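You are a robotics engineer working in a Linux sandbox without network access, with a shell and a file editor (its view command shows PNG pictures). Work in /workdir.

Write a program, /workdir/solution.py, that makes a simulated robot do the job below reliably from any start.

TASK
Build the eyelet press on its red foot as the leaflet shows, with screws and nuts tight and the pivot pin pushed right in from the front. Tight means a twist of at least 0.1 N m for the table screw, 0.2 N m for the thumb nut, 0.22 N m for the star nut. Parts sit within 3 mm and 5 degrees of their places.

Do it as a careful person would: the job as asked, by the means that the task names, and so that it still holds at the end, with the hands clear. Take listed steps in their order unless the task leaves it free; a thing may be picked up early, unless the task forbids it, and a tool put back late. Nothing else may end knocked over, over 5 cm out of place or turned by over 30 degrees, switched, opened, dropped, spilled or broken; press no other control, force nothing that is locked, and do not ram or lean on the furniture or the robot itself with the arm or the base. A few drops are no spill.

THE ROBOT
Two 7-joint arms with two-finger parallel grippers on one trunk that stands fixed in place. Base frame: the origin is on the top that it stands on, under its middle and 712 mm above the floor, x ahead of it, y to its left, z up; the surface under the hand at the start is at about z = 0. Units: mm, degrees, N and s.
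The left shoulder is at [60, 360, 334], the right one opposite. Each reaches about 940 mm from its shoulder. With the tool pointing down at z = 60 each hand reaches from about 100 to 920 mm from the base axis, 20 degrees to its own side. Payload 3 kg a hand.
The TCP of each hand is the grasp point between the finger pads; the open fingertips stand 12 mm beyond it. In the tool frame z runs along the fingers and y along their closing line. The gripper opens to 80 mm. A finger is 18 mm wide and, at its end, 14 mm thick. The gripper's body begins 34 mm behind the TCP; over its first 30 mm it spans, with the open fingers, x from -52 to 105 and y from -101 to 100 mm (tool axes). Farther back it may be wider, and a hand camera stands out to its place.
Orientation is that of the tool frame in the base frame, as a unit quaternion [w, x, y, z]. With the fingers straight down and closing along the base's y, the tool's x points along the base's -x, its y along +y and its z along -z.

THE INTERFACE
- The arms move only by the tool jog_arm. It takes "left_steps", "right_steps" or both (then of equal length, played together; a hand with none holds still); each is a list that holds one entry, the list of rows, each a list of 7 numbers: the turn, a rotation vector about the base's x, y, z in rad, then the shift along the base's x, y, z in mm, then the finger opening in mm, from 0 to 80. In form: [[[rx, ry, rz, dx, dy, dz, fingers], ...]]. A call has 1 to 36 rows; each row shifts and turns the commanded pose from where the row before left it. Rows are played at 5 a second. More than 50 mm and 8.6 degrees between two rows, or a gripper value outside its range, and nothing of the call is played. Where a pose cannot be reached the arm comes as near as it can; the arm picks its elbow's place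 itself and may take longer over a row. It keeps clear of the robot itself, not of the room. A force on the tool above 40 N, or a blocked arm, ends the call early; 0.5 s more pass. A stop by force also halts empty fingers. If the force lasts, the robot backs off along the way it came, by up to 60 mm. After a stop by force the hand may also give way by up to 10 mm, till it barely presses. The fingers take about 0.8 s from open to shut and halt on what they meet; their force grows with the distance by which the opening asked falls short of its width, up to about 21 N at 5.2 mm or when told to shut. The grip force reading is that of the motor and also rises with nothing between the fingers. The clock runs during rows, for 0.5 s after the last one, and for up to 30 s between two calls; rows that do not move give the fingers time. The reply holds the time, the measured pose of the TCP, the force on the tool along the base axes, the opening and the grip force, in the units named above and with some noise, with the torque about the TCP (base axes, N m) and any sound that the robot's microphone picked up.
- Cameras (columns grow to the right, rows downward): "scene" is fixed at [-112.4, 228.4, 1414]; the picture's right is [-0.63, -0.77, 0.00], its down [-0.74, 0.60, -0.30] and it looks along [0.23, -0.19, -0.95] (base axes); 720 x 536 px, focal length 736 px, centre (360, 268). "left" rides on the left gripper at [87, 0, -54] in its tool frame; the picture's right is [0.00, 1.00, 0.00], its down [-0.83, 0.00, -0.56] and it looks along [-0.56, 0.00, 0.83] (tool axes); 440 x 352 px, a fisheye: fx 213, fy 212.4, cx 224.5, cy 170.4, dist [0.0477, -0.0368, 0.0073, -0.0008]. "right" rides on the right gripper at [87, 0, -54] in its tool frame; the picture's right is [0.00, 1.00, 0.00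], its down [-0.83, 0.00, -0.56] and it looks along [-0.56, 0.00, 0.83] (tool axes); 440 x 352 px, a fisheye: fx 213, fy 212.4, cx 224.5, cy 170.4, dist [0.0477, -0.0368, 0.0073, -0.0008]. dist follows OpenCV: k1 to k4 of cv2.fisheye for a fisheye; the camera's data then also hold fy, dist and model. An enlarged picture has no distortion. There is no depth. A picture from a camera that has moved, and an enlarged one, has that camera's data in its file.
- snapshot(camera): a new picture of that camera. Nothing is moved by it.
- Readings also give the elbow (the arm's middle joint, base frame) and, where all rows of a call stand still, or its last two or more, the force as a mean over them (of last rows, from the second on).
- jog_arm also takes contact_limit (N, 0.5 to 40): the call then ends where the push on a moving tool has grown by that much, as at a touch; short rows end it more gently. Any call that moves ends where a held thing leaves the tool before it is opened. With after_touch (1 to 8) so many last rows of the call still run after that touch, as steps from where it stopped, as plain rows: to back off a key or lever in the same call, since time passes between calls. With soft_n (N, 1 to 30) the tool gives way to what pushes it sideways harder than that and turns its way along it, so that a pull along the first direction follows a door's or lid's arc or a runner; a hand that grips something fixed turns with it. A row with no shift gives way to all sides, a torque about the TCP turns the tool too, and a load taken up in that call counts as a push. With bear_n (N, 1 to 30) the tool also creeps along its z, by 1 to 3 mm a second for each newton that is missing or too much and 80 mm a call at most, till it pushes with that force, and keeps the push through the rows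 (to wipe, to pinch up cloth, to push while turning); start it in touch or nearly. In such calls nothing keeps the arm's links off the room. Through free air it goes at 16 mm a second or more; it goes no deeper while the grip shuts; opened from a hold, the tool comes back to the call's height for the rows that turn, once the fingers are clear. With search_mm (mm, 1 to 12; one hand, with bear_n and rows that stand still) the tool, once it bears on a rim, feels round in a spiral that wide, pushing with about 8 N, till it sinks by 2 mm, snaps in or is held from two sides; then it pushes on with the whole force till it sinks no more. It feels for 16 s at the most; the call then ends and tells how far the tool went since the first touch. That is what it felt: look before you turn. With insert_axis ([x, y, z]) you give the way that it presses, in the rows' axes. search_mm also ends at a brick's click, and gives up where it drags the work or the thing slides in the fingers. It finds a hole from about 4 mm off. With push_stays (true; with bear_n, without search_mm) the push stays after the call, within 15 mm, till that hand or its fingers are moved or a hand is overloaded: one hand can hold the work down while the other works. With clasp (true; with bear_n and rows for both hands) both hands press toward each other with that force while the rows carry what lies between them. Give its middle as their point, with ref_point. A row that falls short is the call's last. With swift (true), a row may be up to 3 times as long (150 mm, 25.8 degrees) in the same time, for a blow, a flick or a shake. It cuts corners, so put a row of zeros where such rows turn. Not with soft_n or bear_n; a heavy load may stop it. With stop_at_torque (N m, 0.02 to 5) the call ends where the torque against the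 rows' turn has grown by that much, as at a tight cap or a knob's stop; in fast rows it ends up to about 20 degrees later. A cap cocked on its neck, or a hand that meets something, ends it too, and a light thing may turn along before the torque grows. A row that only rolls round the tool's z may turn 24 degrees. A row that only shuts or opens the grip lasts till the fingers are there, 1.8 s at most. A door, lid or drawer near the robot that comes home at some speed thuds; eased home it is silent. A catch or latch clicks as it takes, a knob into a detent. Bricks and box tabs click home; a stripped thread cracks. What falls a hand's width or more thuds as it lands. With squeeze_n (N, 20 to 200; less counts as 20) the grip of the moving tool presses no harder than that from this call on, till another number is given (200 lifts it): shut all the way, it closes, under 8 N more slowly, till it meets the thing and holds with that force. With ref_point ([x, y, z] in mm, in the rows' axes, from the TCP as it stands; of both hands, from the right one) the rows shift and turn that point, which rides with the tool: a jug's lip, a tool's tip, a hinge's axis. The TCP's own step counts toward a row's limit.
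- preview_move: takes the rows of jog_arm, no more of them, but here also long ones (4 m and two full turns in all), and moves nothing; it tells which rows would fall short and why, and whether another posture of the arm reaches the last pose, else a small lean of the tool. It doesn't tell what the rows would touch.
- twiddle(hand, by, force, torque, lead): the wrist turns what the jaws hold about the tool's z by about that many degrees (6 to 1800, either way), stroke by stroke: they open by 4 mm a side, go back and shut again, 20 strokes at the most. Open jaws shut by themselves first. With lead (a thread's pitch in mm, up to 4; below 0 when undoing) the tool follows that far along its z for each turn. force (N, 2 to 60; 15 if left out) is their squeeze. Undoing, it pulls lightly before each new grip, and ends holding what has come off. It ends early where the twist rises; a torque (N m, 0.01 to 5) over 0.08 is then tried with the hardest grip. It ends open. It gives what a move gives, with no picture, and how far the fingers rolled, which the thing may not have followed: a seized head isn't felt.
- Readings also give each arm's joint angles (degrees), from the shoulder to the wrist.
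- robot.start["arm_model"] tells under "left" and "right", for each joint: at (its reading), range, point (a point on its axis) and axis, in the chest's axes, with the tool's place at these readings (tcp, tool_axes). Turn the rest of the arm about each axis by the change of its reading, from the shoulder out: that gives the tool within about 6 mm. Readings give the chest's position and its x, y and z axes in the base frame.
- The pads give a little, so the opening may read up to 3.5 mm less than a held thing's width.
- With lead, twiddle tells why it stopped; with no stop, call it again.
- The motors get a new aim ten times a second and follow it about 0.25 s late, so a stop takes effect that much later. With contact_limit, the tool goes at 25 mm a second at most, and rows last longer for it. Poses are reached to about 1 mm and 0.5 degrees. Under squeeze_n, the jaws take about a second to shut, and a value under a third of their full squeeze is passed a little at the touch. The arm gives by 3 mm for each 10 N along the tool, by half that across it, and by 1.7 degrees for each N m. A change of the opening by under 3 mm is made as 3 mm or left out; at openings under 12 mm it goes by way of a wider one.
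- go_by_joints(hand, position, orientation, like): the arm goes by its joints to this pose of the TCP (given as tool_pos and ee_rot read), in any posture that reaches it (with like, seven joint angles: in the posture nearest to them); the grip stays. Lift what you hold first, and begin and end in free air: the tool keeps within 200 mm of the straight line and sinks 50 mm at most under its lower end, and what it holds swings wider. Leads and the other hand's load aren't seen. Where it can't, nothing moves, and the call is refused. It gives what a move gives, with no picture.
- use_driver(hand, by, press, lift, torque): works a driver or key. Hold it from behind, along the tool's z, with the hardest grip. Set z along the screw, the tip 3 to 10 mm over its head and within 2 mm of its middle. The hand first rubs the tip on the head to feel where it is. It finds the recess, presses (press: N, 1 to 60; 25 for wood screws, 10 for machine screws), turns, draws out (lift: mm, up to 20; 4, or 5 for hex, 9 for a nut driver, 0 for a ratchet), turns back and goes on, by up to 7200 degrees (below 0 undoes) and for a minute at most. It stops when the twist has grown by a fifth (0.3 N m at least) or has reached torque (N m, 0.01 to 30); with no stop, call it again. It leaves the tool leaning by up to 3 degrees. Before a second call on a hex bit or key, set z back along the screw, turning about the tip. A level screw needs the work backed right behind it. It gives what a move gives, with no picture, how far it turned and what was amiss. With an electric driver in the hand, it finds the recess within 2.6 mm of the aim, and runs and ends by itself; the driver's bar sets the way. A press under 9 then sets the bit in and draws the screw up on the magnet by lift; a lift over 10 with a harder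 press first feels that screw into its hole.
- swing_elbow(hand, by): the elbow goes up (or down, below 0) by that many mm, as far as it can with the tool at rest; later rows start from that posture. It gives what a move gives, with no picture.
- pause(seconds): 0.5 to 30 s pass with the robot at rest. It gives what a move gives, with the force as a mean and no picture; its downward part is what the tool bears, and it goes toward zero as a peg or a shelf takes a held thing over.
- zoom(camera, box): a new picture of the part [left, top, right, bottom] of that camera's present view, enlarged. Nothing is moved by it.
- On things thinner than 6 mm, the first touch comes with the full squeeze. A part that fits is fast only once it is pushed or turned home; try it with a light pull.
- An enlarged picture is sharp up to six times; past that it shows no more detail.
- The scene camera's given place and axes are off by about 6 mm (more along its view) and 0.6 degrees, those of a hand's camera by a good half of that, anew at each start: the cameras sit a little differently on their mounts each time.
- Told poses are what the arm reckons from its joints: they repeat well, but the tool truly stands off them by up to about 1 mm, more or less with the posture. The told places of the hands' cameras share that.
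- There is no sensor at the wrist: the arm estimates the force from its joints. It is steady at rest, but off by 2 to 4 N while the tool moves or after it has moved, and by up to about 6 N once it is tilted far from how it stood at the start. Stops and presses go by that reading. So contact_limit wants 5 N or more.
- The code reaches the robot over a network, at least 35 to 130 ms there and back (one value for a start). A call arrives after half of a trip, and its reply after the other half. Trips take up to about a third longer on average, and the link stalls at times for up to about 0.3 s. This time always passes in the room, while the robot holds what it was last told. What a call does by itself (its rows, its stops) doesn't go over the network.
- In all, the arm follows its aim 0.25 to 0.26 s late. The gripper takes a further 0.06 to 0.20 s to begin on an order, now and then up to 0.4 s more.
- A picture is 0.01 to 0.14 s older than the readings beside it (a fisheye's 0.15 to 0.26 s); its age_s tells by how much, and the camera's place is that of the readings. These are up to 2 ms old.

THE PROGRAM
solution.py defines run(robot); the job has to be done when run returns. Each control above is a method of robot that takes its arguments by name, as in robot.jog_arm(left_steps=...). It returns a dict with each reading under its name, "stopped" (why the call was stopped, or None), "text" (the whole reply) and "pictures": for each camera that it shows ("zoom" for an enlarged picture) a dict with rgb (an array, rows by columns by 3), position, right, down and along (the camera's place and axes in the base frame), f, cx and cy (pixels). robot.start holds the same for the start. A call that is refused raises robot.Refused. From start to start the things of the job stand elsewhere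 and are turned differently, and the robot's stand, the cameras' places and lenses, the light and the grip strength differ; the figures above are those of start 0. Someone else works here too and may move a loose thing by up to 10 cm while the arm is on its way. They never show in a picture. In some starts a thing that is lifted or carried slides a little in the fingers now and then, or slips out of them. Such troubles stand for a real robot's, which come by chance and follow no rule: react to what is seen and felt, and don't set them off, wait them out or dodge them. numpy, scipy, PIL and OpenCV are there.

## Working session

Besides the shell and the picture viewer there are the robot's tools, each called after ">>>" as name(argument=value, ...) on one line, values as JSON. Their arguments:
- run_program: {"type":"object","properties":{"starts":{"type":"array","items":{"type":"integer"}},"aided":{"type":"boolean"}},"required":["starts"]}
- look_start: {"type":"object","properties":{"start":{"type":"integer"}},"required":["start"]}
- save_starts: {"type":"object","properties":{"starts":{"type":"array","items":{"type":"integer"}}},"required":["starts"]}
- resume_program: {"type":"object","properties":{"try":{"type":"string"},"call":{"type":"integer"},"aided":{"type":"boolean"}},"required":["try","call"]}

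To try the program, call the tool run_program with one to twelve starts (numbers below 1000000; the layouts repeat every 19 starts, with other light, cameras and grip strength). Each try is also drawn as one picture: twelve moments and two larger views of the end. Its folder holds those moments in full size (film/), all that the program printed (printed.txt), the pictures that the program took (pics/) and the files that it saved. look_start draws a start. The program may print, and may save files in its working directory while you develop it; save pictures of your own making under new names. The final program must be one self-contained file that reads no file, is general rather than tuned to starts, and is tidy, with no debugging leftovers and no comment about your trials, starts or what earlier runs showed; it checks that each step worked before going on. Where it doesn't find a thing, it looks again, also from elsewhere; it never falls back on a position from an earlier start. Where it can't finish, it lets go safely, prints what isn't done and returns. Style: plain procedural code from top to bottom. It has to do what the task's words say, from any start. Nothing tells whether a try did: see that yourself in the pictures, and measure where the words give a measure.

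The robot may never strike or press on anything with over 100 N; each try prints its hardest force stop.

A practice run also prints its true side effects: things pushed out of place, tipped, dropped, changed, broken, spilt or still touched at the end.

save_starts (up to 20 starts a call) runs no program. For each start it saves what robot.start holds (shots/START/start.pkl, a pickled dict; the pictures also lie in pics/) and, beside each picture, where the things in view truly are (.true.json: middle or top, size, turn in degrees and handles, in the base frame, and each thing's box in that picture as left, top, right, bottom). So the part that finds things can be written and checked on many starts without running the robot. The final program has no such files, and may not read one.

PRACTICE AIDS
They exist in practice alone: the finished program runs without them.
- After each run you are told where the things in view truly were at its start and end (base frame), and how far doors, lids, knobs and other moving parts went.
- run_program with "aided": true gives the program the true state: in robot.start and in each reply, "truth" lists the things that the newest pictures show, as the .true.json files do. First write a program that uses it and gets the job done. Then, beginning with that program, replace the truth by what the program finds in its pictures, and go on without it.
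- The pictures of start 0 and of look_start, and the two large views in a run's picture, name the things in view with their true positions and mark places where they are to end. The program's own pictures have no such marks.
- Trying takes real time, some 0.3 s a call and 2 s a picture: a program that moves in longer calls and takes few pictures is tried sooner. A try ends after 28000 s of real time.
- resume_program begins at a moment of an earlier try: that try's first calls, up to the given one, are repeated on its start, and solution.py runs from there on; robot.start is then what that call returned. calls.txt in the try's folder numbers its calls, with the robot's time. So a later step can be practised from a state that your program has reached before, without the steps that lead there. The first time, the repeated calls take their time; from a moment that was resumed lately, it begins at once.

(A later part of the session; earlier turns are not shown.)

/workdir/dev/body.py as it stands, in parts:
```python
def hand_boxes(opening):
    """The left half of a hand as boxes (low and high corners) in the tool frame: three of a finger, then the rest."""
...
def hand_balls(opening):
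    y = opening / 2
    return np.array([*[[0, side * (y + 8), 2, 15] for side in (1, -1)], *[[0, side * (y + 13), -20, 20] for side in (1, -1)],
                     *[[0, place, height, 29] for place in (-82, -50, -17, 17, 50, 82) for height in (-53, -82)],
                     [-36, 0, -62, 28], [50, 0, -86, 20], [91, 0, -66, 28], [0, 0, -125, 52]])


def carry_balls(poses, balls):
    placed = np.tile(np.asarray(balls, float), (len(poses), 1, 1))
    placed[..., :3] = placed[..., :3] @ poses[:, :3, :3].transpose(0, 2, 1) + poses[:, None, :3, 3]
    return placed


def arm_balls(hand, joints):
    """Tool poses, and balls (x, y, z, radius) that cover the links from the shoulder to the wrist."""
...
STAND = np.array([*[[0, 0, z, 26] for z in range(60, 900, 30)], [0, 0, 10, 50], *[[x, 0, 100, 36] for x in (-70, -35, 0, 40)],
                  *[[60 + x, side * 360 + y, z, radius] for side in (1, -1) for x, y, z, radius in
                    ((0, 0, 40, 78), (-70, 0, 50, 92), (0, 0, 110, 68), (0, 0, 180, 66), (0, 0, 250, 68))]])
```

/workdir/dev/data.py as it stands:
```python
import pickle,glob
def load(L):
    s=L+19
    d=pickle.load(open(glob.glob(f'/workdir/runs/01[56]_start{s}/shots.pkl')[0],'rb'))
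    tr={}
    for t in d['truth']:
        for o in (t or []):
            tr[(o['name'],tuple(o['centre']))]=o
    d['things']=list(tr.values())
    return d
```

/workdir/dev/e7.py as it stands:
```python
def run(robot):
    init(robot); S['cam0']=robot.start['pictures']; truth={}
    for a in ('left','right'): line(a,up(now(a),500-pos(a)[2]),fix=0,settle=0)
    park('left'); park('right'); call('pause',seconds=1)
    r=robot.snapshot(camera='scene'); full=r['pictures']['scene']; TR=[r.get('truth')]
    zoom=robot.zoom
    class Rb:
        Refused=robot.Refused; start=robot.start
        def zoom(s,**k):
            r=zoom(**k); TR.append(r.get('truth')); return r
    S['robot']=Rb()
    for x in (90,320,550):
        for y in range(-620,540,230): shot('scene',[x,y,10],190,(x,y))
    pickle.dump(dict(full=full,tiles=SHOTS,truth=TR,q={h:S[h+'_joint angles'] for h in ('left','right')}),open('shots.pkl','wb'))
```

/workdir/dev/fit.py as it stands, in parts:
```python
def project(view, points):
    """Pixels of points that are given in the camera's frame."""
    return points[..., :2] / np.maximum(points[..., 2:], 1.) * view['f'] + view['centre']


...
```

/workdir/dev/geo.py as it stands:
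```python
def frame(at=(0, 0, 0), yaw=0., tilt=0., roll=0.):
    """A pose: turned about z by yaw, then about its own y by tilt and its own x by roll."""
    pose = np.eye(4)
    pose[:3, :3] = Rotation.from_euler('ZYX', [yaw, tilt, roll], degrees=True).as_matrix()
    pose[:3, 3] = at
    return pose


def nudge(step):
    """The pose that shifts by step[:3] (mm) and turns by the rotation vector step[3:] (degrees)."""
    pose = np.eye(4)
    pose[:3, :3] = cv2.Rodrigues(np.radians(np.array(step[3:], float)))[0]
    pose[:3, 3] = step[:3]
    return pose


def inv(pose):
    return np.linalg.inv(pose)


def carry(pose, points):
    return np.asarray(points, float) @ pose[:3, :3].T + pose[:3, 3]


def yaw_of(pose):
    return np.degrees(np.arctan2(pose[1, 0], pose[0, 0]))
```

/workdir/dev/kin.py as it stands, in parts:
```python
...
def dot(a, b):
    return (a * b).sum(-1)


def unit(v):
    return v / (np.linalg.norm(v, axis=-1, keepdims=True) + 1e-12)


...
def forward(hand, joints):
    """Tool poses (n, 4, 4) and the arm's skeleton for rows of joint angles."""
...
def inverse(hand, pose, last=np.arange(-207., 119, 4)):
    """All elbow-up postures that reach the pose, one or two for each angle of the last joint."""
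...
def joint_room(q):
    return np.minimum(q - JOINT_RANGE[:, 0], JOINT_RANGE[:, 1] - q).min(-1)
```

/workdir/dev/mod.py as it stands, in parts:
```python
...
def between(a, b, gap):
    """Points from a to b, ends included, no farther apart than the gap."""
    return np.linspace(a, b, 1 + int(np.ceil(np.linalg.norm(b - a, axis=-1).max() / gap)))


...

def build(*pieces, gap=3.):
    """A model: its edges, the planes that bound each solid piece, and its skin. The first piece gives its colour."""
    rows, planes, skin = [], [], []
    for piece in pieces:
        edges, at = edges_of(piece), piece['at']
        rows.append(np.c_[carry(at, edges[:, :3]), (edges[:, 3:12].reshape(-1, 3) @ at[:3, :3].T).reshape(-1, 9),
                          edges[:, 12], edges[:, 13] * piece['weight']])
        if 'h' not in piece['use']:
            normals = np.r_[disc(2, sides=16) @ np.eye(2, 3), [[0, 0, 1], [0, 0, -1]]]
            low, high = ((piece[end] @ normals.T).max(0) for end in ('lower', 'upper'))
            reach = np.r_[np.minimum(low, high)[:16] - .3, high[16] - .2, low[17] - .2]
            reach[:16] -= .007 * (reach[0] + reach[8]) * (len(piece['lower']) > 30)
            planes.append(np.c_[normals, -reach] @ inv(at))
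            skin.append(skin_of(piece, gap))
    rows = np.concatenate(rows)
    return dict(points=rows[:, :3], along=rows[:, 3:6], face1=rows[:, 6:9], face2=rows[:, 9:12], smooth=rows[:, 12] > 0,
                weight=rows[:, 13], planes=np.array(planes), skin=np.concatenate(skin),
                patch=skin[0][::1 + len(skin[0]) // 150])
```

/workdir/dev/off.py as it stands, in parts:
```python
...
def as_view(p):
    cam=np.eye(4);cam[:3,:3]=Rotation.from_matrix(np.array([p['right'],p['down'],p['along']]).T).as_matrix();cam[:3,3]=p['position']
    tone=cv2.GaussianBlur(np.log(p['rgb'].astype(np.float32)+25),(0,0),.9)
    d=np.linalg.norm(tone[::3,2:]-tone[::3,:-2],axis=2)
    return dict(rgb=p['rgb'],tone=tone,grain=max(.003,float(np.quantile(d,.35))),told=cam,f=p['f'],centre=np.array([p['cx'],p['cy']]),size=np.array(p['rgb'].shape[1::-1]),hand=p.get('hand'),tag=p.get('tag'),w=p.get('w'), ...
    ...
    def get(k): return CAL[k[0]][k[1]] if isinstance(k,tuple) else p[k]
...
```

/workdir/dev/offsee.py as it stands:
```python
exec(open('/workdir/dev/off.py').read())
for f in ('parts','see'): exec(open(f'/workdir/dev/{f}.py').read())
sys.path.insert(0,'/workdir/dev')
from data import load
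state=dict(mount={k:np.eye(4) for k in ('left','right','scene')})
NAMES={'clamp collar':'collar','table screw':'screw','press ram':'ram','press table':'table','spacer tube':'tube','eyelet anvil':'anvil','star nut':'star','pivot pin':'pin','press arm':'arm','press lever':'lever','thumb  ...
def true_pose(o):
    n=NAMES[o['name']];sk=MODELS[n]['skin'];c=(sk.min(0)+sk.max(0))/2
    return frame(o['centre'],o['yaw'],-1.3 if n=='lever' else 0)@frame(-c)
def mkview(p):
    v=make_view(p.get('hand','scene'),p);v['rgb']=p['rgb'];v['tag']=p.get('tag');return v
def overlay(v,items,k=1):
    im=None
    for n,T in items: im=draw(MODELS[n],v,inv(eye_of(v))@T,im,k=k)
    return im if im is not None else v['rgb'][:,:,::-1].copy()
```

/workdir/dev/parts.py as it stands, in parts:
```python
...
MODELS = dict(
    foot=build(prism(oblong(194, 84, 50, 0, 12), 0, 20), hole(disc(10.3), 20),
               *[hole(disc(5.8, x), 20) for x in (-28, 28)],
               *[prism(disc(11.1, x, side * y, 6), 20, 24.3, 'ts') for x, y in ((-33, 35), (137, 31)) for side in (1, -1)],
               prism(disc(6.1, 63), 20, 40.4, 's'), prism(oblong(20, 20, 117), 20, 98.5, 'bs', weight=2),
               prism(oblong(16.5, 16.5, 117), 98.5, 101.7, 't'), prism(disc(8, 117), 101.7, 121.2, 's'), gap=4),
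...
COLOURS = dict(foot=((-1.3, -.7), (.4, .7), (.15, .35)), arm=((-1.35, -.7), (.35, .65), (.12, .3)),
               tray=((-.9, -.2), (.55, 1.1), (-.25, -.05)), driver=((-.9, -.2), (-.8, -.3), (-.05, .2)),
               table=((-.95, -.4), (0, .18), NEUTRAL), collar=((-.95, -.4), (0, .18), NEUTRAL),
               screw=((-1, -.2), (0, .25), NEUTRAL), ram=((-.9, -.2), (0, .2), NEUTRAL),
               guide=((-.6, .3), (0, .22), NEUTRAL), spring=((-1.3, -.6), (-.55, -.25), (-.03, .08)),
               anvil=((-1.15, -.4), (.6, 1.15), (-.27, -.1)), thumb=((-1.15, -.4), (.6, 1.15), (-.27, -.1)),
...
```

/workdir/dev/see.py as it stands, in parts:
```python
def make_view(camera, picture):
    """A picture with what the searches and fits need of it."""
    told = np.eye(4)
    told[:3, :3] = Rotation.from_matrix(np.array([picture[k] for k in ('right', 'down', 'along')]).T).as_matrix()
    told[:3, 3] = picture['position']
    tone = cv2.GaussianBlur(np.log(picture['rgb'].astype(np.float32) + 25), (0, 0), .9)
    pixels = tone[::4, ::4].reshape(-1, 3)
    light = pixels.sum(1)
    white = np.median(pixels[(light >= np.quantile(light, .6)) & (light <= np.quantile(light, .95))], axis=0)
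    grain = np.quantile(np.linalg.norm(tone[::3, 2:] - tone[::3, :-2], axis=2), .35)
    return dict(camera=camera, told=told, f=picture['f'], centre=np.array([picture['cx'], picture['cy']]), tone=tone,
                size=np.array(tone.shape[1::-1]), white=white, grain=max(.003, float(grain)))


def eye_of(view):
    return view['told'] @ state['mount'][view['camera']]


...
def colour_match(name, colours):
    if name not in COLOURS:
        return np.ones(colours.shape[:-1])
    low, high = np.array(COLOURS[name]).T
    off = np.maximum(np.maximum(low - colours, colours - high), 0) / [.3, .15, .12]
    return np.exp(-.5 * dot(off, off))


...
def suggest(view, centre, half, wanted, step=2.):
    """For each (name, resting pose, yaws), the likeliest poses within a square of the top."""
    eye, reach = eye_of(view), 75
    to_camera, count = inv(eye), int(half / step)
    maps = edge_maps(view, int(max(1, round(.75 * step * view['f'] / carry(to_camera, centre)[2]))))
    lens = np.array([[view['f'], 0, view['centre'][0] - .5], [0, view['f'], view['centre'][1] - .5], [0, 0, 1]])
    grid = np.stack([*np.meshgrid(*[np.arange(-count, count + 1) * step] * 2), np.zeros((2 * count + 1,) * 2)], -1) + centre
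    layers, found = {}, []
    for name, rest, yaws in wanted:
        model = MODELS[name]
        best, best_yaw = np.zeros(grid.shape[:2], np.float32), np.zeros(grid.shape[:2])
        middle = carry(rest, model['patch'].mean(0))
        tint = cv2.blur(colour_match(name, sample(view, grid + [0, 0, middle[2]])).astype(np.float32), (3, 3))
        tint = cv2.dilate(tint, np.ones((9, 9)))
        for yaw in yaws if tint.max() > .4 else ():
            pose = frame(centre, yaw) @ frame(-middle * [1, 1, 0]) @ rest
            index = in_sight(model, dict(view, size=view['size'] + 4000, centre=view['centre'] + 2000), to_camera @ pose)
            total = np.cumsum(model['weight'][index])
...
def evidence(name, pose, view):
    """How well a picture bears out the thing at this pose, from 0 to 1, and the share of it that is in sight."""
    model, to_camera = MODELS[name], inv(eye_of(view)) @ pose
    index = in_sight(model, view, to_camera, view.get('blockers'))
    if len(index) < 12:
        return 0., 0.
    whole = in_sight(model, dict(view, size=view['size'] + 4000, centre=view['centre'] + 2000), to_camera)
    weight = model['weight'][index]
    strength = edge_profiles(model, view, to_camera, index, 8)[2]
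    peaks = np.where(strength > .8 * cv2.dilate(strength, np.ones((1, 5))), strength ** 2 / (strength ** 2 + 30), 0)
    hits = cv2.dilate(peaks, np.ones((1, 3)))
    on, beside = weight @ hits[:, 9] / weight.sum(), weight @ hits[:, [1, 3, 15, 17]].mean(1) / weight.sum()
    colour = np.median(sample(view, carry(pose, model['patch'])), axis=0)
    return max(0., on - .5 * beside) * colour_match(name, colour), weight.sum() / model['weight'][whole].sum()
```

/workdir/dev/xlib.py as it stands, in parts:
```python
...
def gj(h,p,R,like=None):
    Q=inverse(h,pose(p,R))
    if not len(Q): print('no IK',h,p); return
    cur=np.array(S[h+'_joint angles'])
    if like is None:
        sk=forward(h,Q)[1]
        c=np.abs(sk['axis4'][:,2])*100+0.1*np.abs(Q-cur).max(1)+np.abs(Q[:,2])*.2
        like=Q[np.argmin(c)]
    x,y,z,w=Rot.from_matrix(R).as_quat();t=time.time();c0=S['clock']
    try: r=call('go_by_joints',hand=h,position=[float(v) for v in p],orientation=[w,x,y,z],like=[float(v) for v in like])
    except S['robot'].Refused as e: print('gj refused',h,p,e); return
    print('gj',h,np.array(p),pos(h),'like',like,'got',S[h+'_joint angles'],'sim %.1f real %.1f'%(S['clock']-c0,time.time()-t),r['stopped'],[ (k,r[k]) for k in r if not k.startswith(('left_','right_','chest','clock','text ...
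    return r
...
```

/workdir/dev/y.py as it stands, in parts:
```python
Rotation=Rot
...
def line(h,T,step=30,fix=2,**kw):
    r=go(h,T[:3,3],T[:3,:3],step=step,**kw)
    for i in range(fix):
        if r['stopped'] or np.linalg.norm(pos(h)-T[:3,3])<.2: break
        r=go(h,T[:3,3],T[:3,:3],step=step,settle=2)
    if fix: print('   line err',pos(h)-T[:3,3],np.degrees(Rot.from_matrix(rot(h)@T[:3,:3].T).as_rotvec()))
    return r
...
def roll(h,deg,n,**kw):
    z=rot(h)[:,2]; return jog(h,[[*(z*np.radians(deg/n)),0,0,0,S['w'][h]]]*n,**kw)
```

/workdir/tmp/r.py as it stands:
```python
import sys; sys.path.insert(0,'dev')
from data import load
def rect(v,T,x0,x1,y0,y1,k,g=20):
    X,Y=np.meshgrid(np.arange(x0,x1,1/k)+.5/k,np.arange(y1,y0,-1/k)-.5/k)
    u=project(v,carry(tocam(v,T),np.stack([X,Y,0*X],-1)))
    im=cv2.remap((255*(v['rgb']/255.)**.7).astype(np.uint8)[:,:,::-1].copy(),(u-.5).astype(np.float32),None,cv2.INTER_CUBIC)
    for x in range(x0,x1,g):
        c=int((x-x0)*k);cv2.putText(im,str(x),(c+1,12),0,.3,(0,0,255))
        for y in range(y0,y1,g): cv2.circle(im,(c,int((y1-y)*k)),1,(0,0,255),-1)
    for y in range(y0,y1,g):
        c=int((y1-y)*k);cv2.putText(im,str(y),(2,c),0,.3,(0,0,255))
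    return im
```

View /workdir/tmp/a.png

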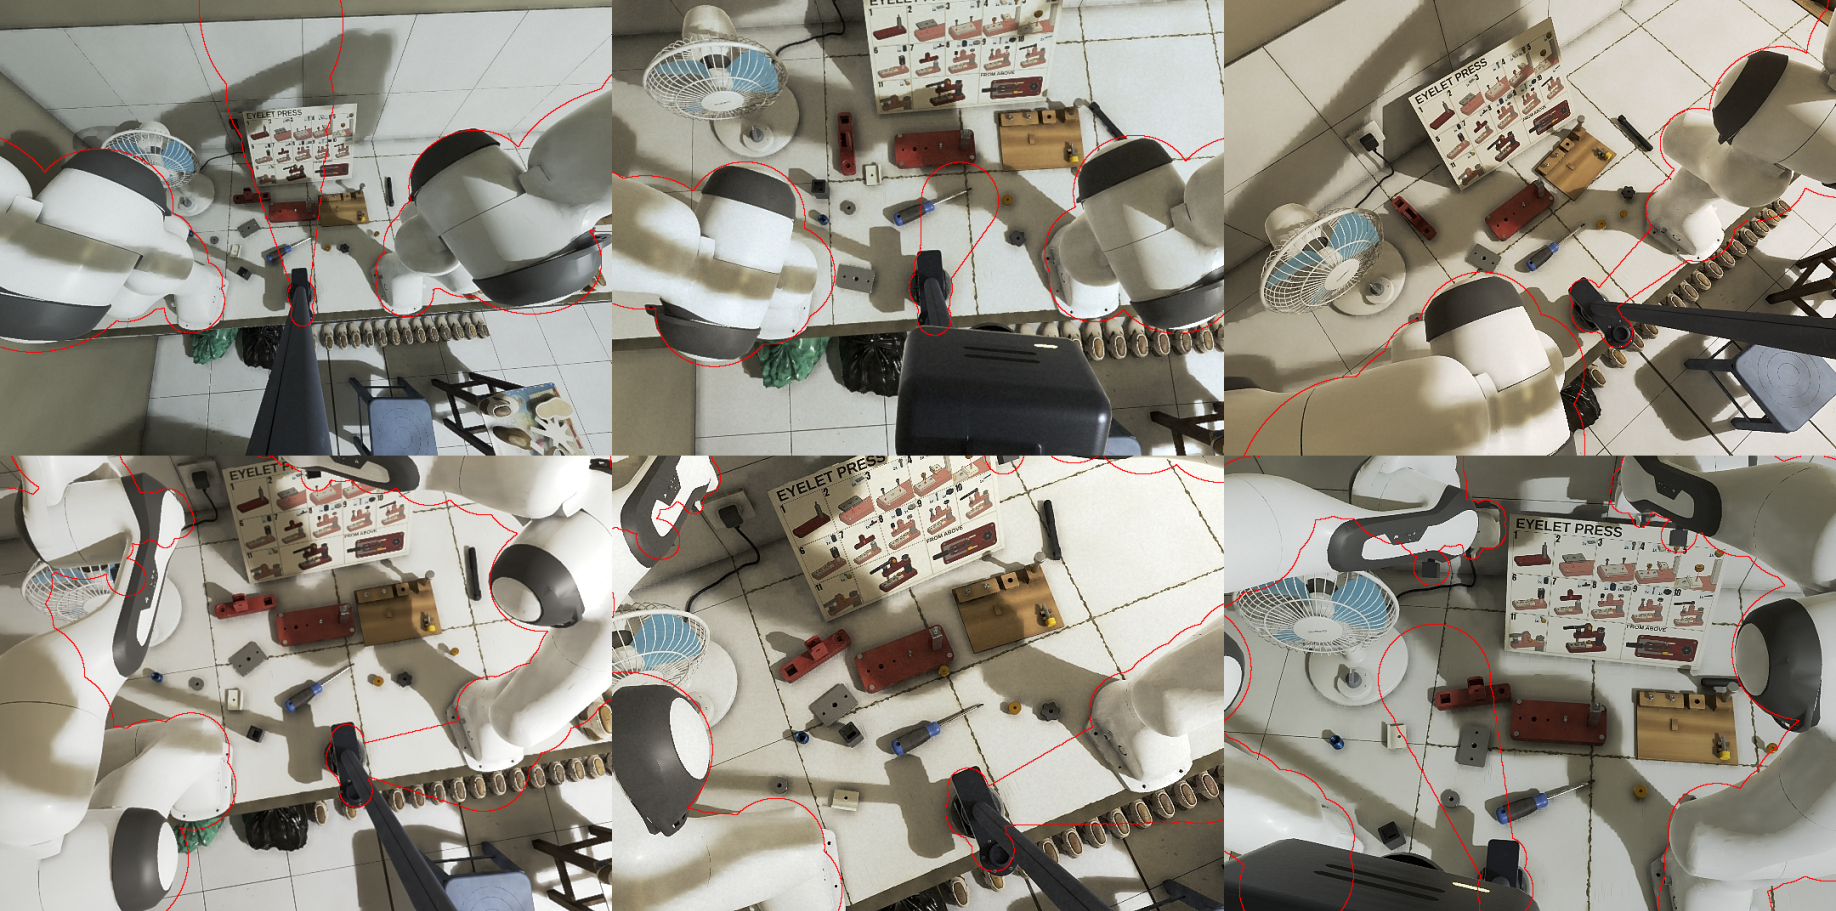

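```bash
cd /workdir; cat > tmp/t.py <<'E'
exec(open('dev/off.py').read());exec(open('tmp/r.py').read())
ims=[]
for L in (9,0,13):
    v=as_view(dict(load(L)['full'],hand='scene'))
    ims.append(rect(v,frame(roll=90),-300,200,-50,900,.8,50))
s=pickle.load(open(f'shots/0/start.pkl','rb'));v=as_view(dict(s['pictures']['scene'],hand='scene'));ims.append(rect(v,frame(roll=90),-300,200,-50,900,.8,50))
cv2.imwrite('tmp/a.png',np.hstack(ims))
E
python tmp/t.py
```

```text
(no output)
```

View /workdir/tmp/a.png

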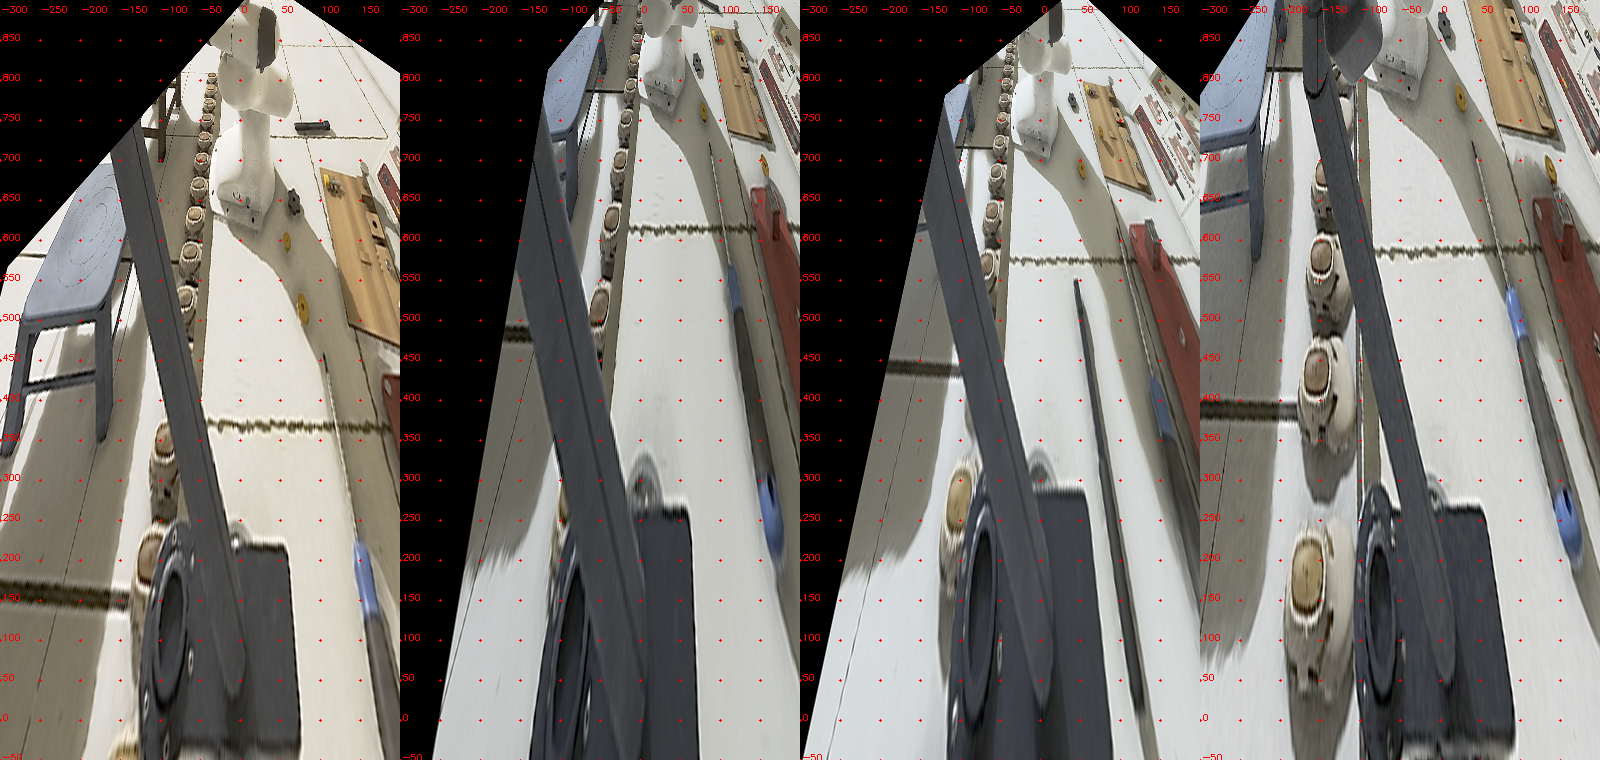

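```bash
cd /workdir; python - <<'E'
s=open('dev/body.py').read()
a=s.index("STAND =")
s=s[:a]+'''STAND = np.array([*[[19 - .222 * z, 0, z, 28] for z in range(130, 800, 30)], *[[-130, y, 860, 90] for y in (-50, 50)],
                  [0, 0, 5, 50], [0, 0, 55, 36], *[[x, 0, 100, 36] for x in (-100, -65, -30, 5, 40)],
                  *[[60 + x, side * 360, z, radius] for side in (1, -1) for x, z, radius in
                    ((0, 30, 80), (-70, 45, 94), (0, 110, 68), (0, 180, 66), (0, 250, 68))]])


def robot_balls(hand, joints, opening=80):
    poses, links = arm_balls(hand, joints)
    return np.r_[links[0], carry_balls(poses, hand_balls(opening))[0]]
'''
open('dev/body.py','w').write(s)
s=open('dev/mod.py').read()
s=s.replace("rows, planes, skin = [], [], []","rows, planes, skin = [], [], []")
s=s.replace("""                patch=skin[0][::1 + len(skin[0]) // 150])""","""                patch=skin[0][::1 + len(skin[0]) // 150], balls=np.array([ball_round(part) for part in skin]))""")
s=s.replace("def build(",'''def ball_round(points):
    middle = (points.min(0) + points.max(0)) / 2
    return np.r_[middle, np.linalg.norm(points - middle, axis=1).max()]


def build(''')
open('dev/mod.py','w').write(s)
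E
cat > dev/head.py <<'E'
"""Builds the eyelet press on its foot, step by step as the leaflet shows. Units: mm, degrees, N."""
import cv2
import numpy as np
from scipy.sparse.csgraph import dijkstra
from scipy.spatial import cKDTree
from scipy.spatial.transform import Rotation

HANDS = ('left', 'right')
OTHER = {'left': 'right', 'right': 'left'}
state = {}


class Trouble(Exception):
    """A step did not work."""
E
cat > dev/io.py <<'E'
FLIP = np.diag([-1., 1, -1, 1])
STILL = [0.] * 6


def ask(control, **arguments):
    reply = getattr(state['robot'], control)(**arguments)
    state['reading'].update(reply)
    return reply


def read(hand, what):
    return np.array(state['reading'][f'{hand}_{what}'], float)


def tool(hand):
    pose = np.eye(4)
    pose[:3, :3] = Rotation.from_quat(np.roll(read(hand, 'ee_rot'), -1)).as_matrix()
    pose[:3, 3] = read(hand, 'tool_pos')
    return pose


def raised(pose, height):
    return frame((0, 0, height)) @ pose


def difference(pose, target):
    """The turn (rad) and shift from one pose to another, as in a row."""
    return np.r_[Rotation.from_matrix(target[:3, :3] @ pose[:3, :3].T).as_rotvec(), target[:3, 3] - pose[:3, 3]]


def jog(hand, rows, **options):
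    """Plays rows; those without an opening keep the last one. Gives the reason of a stop, if any."""
    full = []
    for row in rows:
        state['opening'][hand] = row[6] if len(row) > 6 else state['opening'][hand]
        full.append([float(value) for value in (*row[:6], state['opening'][hand])])
    for first in range(0, len(full), 36):
        stopped = ask('jog_arm', **{hand + '_steps': [full[first:first + 36]]}, **options)['stopped']
        if stopped:
            return stopped
    return None


def glide(hand, target, step=25., rest=0, **options):
    """Moves the tool along a straight line."""
    change = difference(tool(hand), target)
    count = int(np.ceil(max(np.linalg.norm(change[3:]) / step, np.linalg.norm(change[:3]) / .12, 1)))
    return jog(hand, [change / count] * count + [STILL] * rest, **options)


def line_up(hand, target, within=.25):
    """Corrects the tool's pose in free air till it is at the target."""
    for _ in range(6):
        miss = difference(tool(hand), target)
        if np.linalg.norm(miss[3:] * [1, 1, .5]) < within and np.linalg.norm(miss[:3]) < .004:
            return
        if glide(hand, target, 4, rest=2, contact_limit=8):
            raise Trouble('the hand met something while lining up')


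def set_fingers(hand, opening):
    if opening != state['opening'][hand]:
        jog(hand, [[*STILL, opening]] * 3)
E
cat > dev/plan.py <<'E'
BACK_WALL, SIDE_WALL_FROM_FAN, LEAST_SIDE_ROOM = 695., 440., 590.


def model_of(name):
    return MODELS[name.rstrip('12')]


def points_of(things):
    return np.concatenate([np.zeros((0, 3))] + [carry(pose, model_of(name)['skin']) for name, pose in things.items()])


def thinned(points, gap):
    return points[np.unique(np.round(points / gap) @ [1, 1e3, 1e6], return_index=True)[1]]


def surroundings(things, others, floor=0.):
    """What an arm keeps clear of: things, walls, a level below it, the stand and the given balls of the other arm."""
    side = state['things']['fan'][1, 3] + SIDE_WALL_FROM_FAN if 'fan' in state['things'] else LEAST_SIDE_ROOM
    points = points_of(things)
    return dict(points=points, tree=cKDTree(np.r_[thinned(points, 6), [[0, 0, -1e3]]], leafsize=32), side=side,
                floor=floor, others=np.r_[STAND, others])


def other_arm(hand):
    return robot_balls(OTHER[hand], read(OTHER[hand], 'joint angles'))


def ball_gaps(these, those):
    """Least gap between each row's balls and the others."""
    squares = (dot(these[..., :3], these[..., :3])[..., None] + dot(those[..., :3], those[..., :3])[..., None, :]
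               - 2 * these[..., :3] @ np.swapaxes(those[..., :3], -1, -2))
    return (np.sqrt(np.maximum(squares, 0)) - these[..., 3:] - those[..., None, :, 3]).min((-1, -2))


def room_gaps(balls, around):
    x, y, z, radius = np.moveaxis(balls, -1, 0)
    nearest = around['tree'].query(balls[..., :3], distance_upper_bound=105)[0]
    return (np.min([nearest, BACK_WALL - x, around['side'] - y, z - around['floor']], axis=0) - radius).min(-1)


def clearance(hand, joints, around, carried=None):
    """The free space round the arm in each posture; the hand and its load count if their balls are given."""
    poses, links = arm_balls(hand, joints)
    grip = carry_balls(poses, hand_balls(60) if carried is None else carried)
    outer = np.concatenate([links[:, 7:], grip], 1)
    return np.min([room_gaps(links[:, 7:] if carried is None else outer, around), ball_gaps(outer, around['others']),
                   ball_gaps(outer[:, 9:], links[:, :6]), np.full(len(poses), 40)], axis=0)


def carried_balls(hand):
    balls = hand_balls(float(read(hand, 'width')))
    if hand in state['held']:
        name, hold = state['held'][hand]
        points = thinned(carry(hold, model_of(name)['skin']), 12)
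        balls = np.r_[balls, np.c_[points, np.full(len(points), 8)]]
    return balls


def hand_gap(pose, opening, points):
    """The free space between the hand and the points or the top."""
    boxes = hand_boxes(opening)
    local = (points - pose[:3, 3]) @ pose[:3, :3]
    local = local[(np.abs(local - [25, 0, -65]) < [100, 120, 100]).all(1)]
    local[:, 1] = np.abs(local[:, 1])
    slope = np.array([pose[2, 0], -abs(pose[2, 1]), pose[2, 2]])
    gap = min(15., pose[2, 3] + (boxes * slope).min(1).sum(1).min() + 2)
    for low, high in boxes if len(local) else ():
        outside = np.maximum(np.maximum(low - local, local - high), 0)
        gap = min(gap, np.sqrt(dot(outside, outside).min()))
    return gap


def awkwardness(hand, joints):
    level = np.abs(forward(hand, joints)[1]['axis4'][:, 2])
    return 12 * level ** 2 + (joints[:, 2] / 60) ** 2 + (np.maximum(0, 22 - joint_room(joints)) / 6) ** 2


def posture_for(hand, poses, around, carried=None, near=None):
    """The cost and the joint angles (at the first pose) of the best posture that follows the poses freely."""
    chain = inverse(hand, poses[0])
    if not len(chain):
        return np.inf, None
    cost = awkwardness(hand, chain) + (0 if near is None else np.abs(chain - near).max(1) / 60)
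    keep = np.argsort(cost)[:24:2]
    first = chain = chain[keep]
    cost, gap = cost[keep], clearance(hand, first, around, carried)
    worst = np.zeros(len(first))
    for pose in poses[1:]:
        options = inverse(hand, pose)
        if not len(options):
            return np.inf, None
        jumps = np.linalg.norm(chain[:, None] - options, axis=2)
        chain = options[jumps.argmin(1)]
        worst = np.maximum(worst, awkwardness(hand, chain) + np.maximum(0, jumps.min(1) - 50) / 5)
        gap = np.minimum(gap, clearance(hand, chain, around))
    cost = np.where(gap > 10, cost + worst + ((40 - gap) / 12) ** 2, np.inf)
    return cost.min(), first[cost.argmin()]


def route(hand, goal, around):
    """Postures from the present one to the goal with free straight ways between them."""
    start, carried, chance = read(hand, 'joint angles'), carried_balls(hand), state['chance']
    ends = clearance(hand, np.array([start, goal]), around, carried)
    nodes = np.array([start, goal])
    for spread in (0, 10, 20, 35, 50):
        extra = start + chance.uniform(-.1, 1.1, (8 * spread, 1)).clip(0, 1) * (goal - start)
        extra = extra + spread * (chance.normal(size=extra.shape) * [1, .6, .6, .8, .6, .8, 1] - [0, .5, 0, .3, 0, 0, 0])
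        extra = extra[joint_room(extra) > 6]
        if len(extra):
            nodes = np.r_[nodes[:2], extra[clearance(hand, extra, around, carried) > 32]]
        lengths = np.linalg.norm((nodes[:, None] - nodes) * [1, 1, 1, 1, .5, .5, .3], axis=2) + 15
        free = set()
        for _ in range(120):
            before = dijkstra(lengths, indices=1, return_predecessors=True)[1]
            if before[0] < 0:
                break
            order = [0]
            while order[-1] != 1:
                order.append(before[order[-1]])
            for a, b in zip(order, order[1:]):
                if (a, b) not in free:
                    way = between(nodes[a], nodes[b], 4)
                    need = np.min([np.full(len(way), 22), *[gap - 3 + .3 * np.linalg.norm(way - end, axis=1)
                                                           for gap, end in zip(ends, (start, goal))]], axis=0)
                    if (clearance(hand, way, around, carried) < need).any():
                        lengths[a, b] = lengths[b, a] = 0
                        break
                    free.add((a, b))
            else:
                return nodes[order[1:]]
    raise Trouble(f'no free way for the {hand} arm')


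def travel(hand, goal, floor=100.):
    """Takes the arm through free air to a posture."""
    around = surroundings(state['things'], other_arm(hand), floor)
    for attempt in range(4):
        try:
            for stop in route(hand, goal, around):
                start = read(hand, 'joint angles')
                count = int(np.ceil((np.abs(stop - start) / [45, 45, 50, 50, 70, 70, 150]).max() * (1 + attempt)))
                for joints in np.linspace(start, stop, count + 1)[1:]:
                    pose = forward(hand, joints)[0][0]
                    turn = np.roll(Rotation.from_matrix(pose[:3, :3]).as_quat(), 1)
                    if ask('go_by_joints', hand=hand, position=pose[:3, 3].tolist(), orientation=turn.tolist(),
                           like=joints.tolist())['stopped']:
                        raise Trouble(f'the {hand} arm was stopped on its way')
            return
        except state['robot'].Refused:
            continue
    raise Trouble(f'the {hand} arm refuses to move')


def rests(hand):
    """Postures in which an arm waits, high and folded."""
    around = surroundings(state['things'], np.zeros((0, 4)))
    options = np.array([[-turn, -30, 0, 115, 0, 95, 0] for turn in (45, 80, 0, -30)], float)
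    return options[clearance(hand, options, around, hand_balls(80)) > 30]
E
cat > dev/find.py <<'E'
CORNERS = unit(np.array([[x, y, z] for x in (-1, 0, 1) for y in (-1, 0, 1) for z in (-1, 0, 1) if 0 < x * x + y * y + z * z < 3.]))


def robot_solids(camera):
    """The planes and bounding balls of the robot's parts, as things that hide."""
    balls, planes = [STAND], []
    for hand in HANDS:
        opening = float(read(hand, 'width'))
        balls.append(robot_balls(hand, read(hand, 'joint angles'), opening)[:17 if hand == camera else None])
    balls = np.concatenate(balls)
    planes = np.dstack([np.tile(CORNERS, (len(balls), 1, 1)), -balls[:, :3] @ CORNERS.T - balls[:, 3:]])
    if camera in HANDS:
        boxes = hand_boxes(float(read(camera, 'width')))
        for low, high in np.r_[boxes[:4], boxes[:3] * [1, -1, 1]]:
            middle, half = (low + high) / 2, np.abs(high - low) / 2 + .7
            planes = np.r_[planes, [np.c_[CORNERS, -CORNERS @ middle - np.abs(CORNERS) @ half] @ inv(tool(camera))]]
            balls = np.r_[balls, [[*carry(tool(camera), middle), np.linalg.norm(half)]]]
    return planes, balls


def look(camera, point, radius):
    """An enlarged picture of a point's surroundings, or None if the camera doesn't have it in view."""
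    lens = state['lens'][camera]
    local = carry(inv((tool(camera) if camera in HANDS else np.eye(4)) @ lens['place'] @ state['mount'][camera]), point)
    off = np.arctan2(np.hypot(*local[:2]), local[2])
    if off > 1.2:
        return None
    if lens.get('model') == 'fisheye':
        bent, distance = off * (1 + np.dot(lens['dist'], off ** np.arange(2, 9, 2))), np.linalg.norm(local)
    else:
        bent, distance = np.tan(off), local[2]
    pixel = lens['f'] * bent * unit(local[:2]) + [lens['cx'], lens['cy']]
    size, half = np.array(lens['rgb'].shape[1::-1]), lens['f'] * min(.8, radius / distance)
    if (pixel < 8 - .5 * half).any() or (pixel > size - 8 + .5 * half).any():
        return None
    box = np.r_[np.maximum(pixel - half, 0), np.minimum(pixel + half, size)]
    try:
        view = make_view(camera, ask('zoom', camera=camera, box=box.tolist())['pictures']['zoom'])
    except state['robot'].Refused:
        return None
    return dict(view, aim=np.array(point, float), robot=robot_solids(camera))


def all_things():
    return {**state['things'], **{name: tool(hand) @ hold for hand, (name, hold) in state['held'].items()}}


def screened(view, name, pose, things):
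    """The view, with the solids that may hide this thing in it."""
    planes, balls = ([part] for part in view['robot'])
    for other, place in things.items():
        if other != name:
            planes.append(model_of(other)['planes'] @ inv(place))
            balls.append(carry_balls(place[None], model_of(other)['balls'])[0])
    planes, balls, eye = np.concatenate(planes), np.concatenate(balls), eye_of(view)
    own = ball_round(carry(pose, model_of(name)['skin']))
    sight, offsets = own[:3] - eye[:3, 3], balls[:, :3] - eye[:3, 3]
    share = np.clip(offsets @ sight / (sight @ sight), 0, 1)
    near = np.linalg.norm(offsets - share[:, None] * sight, axis=1) < balls[:, 3] + share * own[3]
    return dict(view, blockers=planes[near] @ eye)


def settle(name, pose, views, spread, reaches, slack=0., things=None):
    """Fits a thing's pose to the views, within a spread (sideways, height, tilt, yaw) and a slack for each camera place."""
    views = [screened(view, name, pose, all_things() if things is None else things) for view in views]
    middle = frame(ball_round(carry(pose, model_of(name)['skin']))[:3])
    stops = np.unique([np.round(view['told'][:3, 3]) for view in views], axis=0, return_inverse=True)[1].ravel()
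    cameras = [inv(eye_of(view)) for view in views]

    def places(x):
        moved = middle @ nudge(x[:6]) @ inv(middle) @ pose
        return moved, [nudge([*x[6 + 3 * stop:9 + 3 * stop], 0, 0, 0]) @ moved for stop in stops]
    x = fit(model_of(name), views, lambda x: [camera @ place for camera, place in zip(cameras, places(x)[1])],
            np.r_[np.array(spread)[[0, 0, 1, 2, 2, 3]], np.full(3 * stops.max() + 3, slack + .01)], reaches)
    moved, seen = places(x)
    score, share = np.array([evidence(name, place, view) for place, view in zip(seen, views)]).T
    weight = np.where(share > .2, share ** 2, 0)
    return moved, score @ weight / (weight.sum() + .05), weight.sum()


def best_views(pose, views, name):
    """From each camera place, the picture that has the thing nearest its middle."""
    middle, chosen = ball_round(carry(pose, model_of(name)['skin']))[:3], {}
    for view in sorted(views, key=lambda view: -np.linalg.norm(view['aim'] - middle)):
        pixel = project(view, carry(inv(eye_of(view)), middle))
        if (pixel > 0).all() and (pixel < view['size']).all():
            chosen[tuple(np.round(view['told'][:3, 3]))] = view
    return list(chosen.values())


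def overlap(name, pose, things):
    """Whether the thing would lie inside one of the others."""
    for other, place in things.items():
        for a, b, relative in ((name, other, inv(place) @ pose), (other, name, inv(pose) @ place)):
            planes = model_of(b)['planes']
            inside = ((planes[..., :3] @ carry(relative, model_of(a)['patch']).T + planes[..., 3:]).max(1) < 1).any(0)
            if other not in (name, 'tray') and inside.mean() > .4:
                return True
    return False


def find(names, views, half, poses=UPRIGHT, step=2., slack=1.5):
    """Searches the views for the named things and notes those that it finds. Gives the names of the others."""
    guesses = {name: [] for name in names}
    for view in views:
        wanted = [(name, *resting) for name in names for resting in poses.get(name.rstrip('12'), [])]
        for votes, name, pose in suggest(view, view['aim'] * [1, 1, 0], half, wanted, step):
            guesses[name].append((votes, pose))
    known = {name: pose for name, pose in all_things().items() if name not in names}
    rated = []
    for name in names:
        tried = []
        for _, pose in sorted(guesses[name], key=lambda guess: -guess[0]):
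            if len(tried) < 8 and not overlap(name, pose, known) and not any(alike(pose, other, 3 * step, 20) for other in tried):
                tried.append(pose)
                seen = best_views(pose, views, name)
                if seen:
                    spread = (2 * step, 4, 2 if name in ('lever', 'driver') else .01, 4)
                    pose, score, sight = settle(name, pose, seen, spread, (10, 6, 4, 2), slack, known)
                    rated.append((score * (1 + .1 * min(sight, 2)), name, pose))
    missing = list(names)
    for score, name, pose in sorted(rated, key=lambda entry: -entry[0]):
        if name in missing and score > SURE.get(name, .4) and not overlap(name, pose, known):
            state['things'][name] = known[name] = pose
            missing.remove(name)
    return missing


def alike(pose, other, distance, angle):
    change = difference(pose, other)
    return np.linalg.norm(change[3:]) < distance and np.degrees(np.linalg.norm(change[:3])) < angle
E
sed -i "s/model = MODELS\[name\]$/model = model_of(name)/; s/MODELS\[name\], inv(eye_of/model_of(name), inv(eye_of/" dev/see.py
python - <<'E'
s=open('/workdir/dev/see.py').read()
s=s.replace("""    if name not in COLOURS:
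        return np.ones(colours.shape[:-1])
    low, high = np.array(COLOURS[name]).T""","""    low, high = np.array(COLOURS.get(name.rstrip('12'), [(-20, 20)] * 3)).T""")
s=s.replace('''def make_view(camera, picture):
    """A picture with what the searches and fits need of it."""
    told = np.eye(4)
    told[:3, :3] = Rotation.from_matrix(np.array([picture[k] for k in ('right', 'down', 'along')]).T).as_matrix()
    told[:3, 3] = picture['position']
''','''def camera_pose(picture):
    pose = frame(picture['position'])
    pose[:3, :3] = Rotation.from_matrix(np.array([picture[k] for k in ('right', 'down', 'along')]).T).as_matrix()
    return pose


def make_view(camera, picture):
    """A picture with what the searches and fits need of it."""
''').replace("told=told","told=camera_pose(picture)")
open('/workdir/dev/see.py','w').write(s)
E
cat >> dev/parts.py <<'E'
LEVEL, ALL_ROUND = np.eye(4), range(0, 360, 4)
UPRIGHT = dict(foot=[(LEVEL, ALL_ROUND)], tray=[(LEVEL, ALL_ROUND)], leaflet=[(LEVEL, range(-20, 21, 2))],
               fan=[(LEVEL, range(-30, 51, 5))], driver=[(frame((0, 0, 14), tilt=2), range(0, 360, 3))],
               table=[(LEVEL, range(0, 180, 6))], guide=[(LEVEL, range(0, 360, 9))], tube=[(LEVEL, range(0, 90, 10))],
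               arm=[(LEVEL, ALL_ROUND)], star=[(LEVEL, range(0, 60, 12))], lever=[(frame((0, 0, 12.3), tilt=-1.3), ALL_ROUND)],
               **{name: [(LEVEL, [0])] for name in ('anvil', 'thumb', 'spring', 'collar')})
SURE = dict(leaflet=.2, fan=.15, driver=.33, spring=.33)
E
cat > tmp/t.py <<'E'
exec(open('dev/offsee.py').read())
for f in ('head','body','io','plan','find'): exec(open(f'dev/{f}.py').read())
state.update(mount={k:np.eye(4) for k in ('left','right','scene')})
MOUNT=pickle.load(open('tmp/mount.pkl','rb'));ims=[]
for L in range(19):
    d=load(L);state.update(things={},held={},reading={**{h+'_joint angles':d['q'][h] for h in HANDS},**{h+'_width':80 for h in HANDS}});state['mount']['scene']=MOUNT[L]
    v=mkview(d['full']);v['robot']=robot_solids('scene');t=time.time();out=[]
    for n,aim,half in (('leaflet',[550,-100,0],330),('fan',[450,330,0],300)):
        v['aim']=np.array(aim,float)
        g=suggest(v,v['aim'],half,[(n,*UPRIGHT[n][0])],6.)
        m=find([n],[v],half,step=6.)
        T=state['things'].get(n)
        out.append((n,[round(float(x[0]),2) for x in g],None if T is None else (T[:3,3].round(),round(yaw_of(T)),round(settle(n,T,[v],(1,1,.01,1),(2,))[1],2))))
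    print(L,'%.1f'%(time.time()-t),*out)
    ims.append(overlay(v,state['things'].items()))
cv2.imwrite('tmp/a.png',np.vstack([np.hstack([ims[i] for i in r]) for r in ((0,4),(3,16))]))
E
python tmp/t.py
```

```text
0 0.4 ('leaflet', [0.39], (array([ 483., -145.,    4.]), -2, np.float64(0.44))) ('fan', [0.38], (array([450., 346.,  -0.]), 12, np.float64(0.44)))
1 0.3 ('leaflet', [0.2, 0.2, 0.2, 0.24], None) ('fan', [0.16, 0.15, 0.16, 0.15], None)
2 0.4 ('leaflet', [0.27, 0.32], (array([ 446., -113.,    3.]), 2, np.float64(0.34))) ('fan', [0.37], (array([454., 398.,   0.]), 9, np.float64(0.39)))
3 0.4 ('leaflet', [0.27, 0.24, 0.22, 0.23], (array([ 474., -133.,    1.]), 0, np.float64(0.37))) ('fan', [0.25, 0.26, 0.25, 0.31], (array([451., 396.,  -0.]), 6, np.float64(0.44)))
4 0.3 ('leaflet', [0.23, 0.21, 0.24, 0.25], None) ('fan', [0.21], None)
5 0.4 ('leaflet', [0.29, 0.34, 0.32, 0.31], (array([ 489., -115.,    2.]), -4, np.float64(0.41))) ('fan', [0.39], (array([447., 345.,  -1.]), 11, np.float64(0.37)))
6 0.4 ('leaflet', [0.33, 0.39, 0.35, 0.38], (array([496., -46.,   2.]), -1, np.float64(0.41))) ('fan', [0.4], (array([448., 348.,  -0.]), 8, np.float64(0.42)))
7 0.4 ('leaflet', [0.39], (array([ 488., -138.,   -1.]), -1, np.float64(0.53))) ('fan', [0.37], (array([452., 343.,   0.]), 4, np.float64(0.42)))
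8 0.4 ('leaflet', [0.22, 0.28, 0.24, 0.23], (array([ 466., -178.,   -0.]), 0, np.float64(0.36))) ('fan', [0.17, 0.18, 0.17, 0.17], (array([370., 116.,   0.]), 4, np.float64(0.25)))
9 0.4 ('leaflet', [0.37, 0.32], (array([ 488., -155.,    3.]), -2, np.float64(0.44))) ('fan', [0.38], (array([451., 398.,   0.]), 10, np.float64(0.42)))
10 0.4 ('leaflet', [0.3, 0.36, 0.29], (array([487., -68.,   3.]), 2, np.float64(0.47))) ('fan', [0.39], (array([449., 440.,  -1.]), 5, np.float64(0.4)))
11 0.4 ('leaflet', [0.35], (array([470., -25.,   1.]), 4, np.float64(0.32))) ('fan', [0.22, 0.23, 0.21, 0.23], (array([382.,  42.,  -0.]), 36, np.float64(0.21)))
12 0.4 ('leaflet', [0.36], (array([ 493., -174.,    1.]), -1, np.float64(0.41))) ('fan', [0.28], (array([452., 343.,  -0.]), 5, np.float64(0.46)))
13 0.4 ('leaflet', [0.35, 0.28], (array([ 483., -152.,   -1.]), 3, np.float64(0.39))) ('fan', [0.37], (array([453., 349.,   0.]), 15, np.float64(0.41)))
14 0.4 ('leaflet', [0.19, 0.21, 0.19, 0.19], None) ('fan', [0.18, 0.17, 0.21], None)
15 0.4 ('leaflet', [0.34, 0.3], (array([ 487., -173.,    1.]), 4, np.float64(0.43))) ('fan', [0.38], (array([449., 343.,   1.]), 5, np.float64(0.38)))
16 0.4 ('leaflet', [0.31, 0.38], (array([479.,  -1.,   2.]), 5, np.float64(0.5))) ('fan', [0.22, 0.24, 0.25, 0.2], (array([448.,  61.,   0.]), 14, np.float64(0.25)))
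17 0.4 ('leaflet', [0.26, 0.29, 0.25, 0.25], (array([ 469., -340.,   -2.]), 2, np.float64(0.4))) ('fan', [0.32], (array([453., 150.,   0.]), 9, np.float64(0.35)))
18 0.4 ('leaflet', [0.37, 0.31], (array([ 493., -165.,   -0.]), -1, np.float64(0.38))) ('fan', [0.34], (array([450., 345.,  -1.]), 10, np.float64(0.37)))
```

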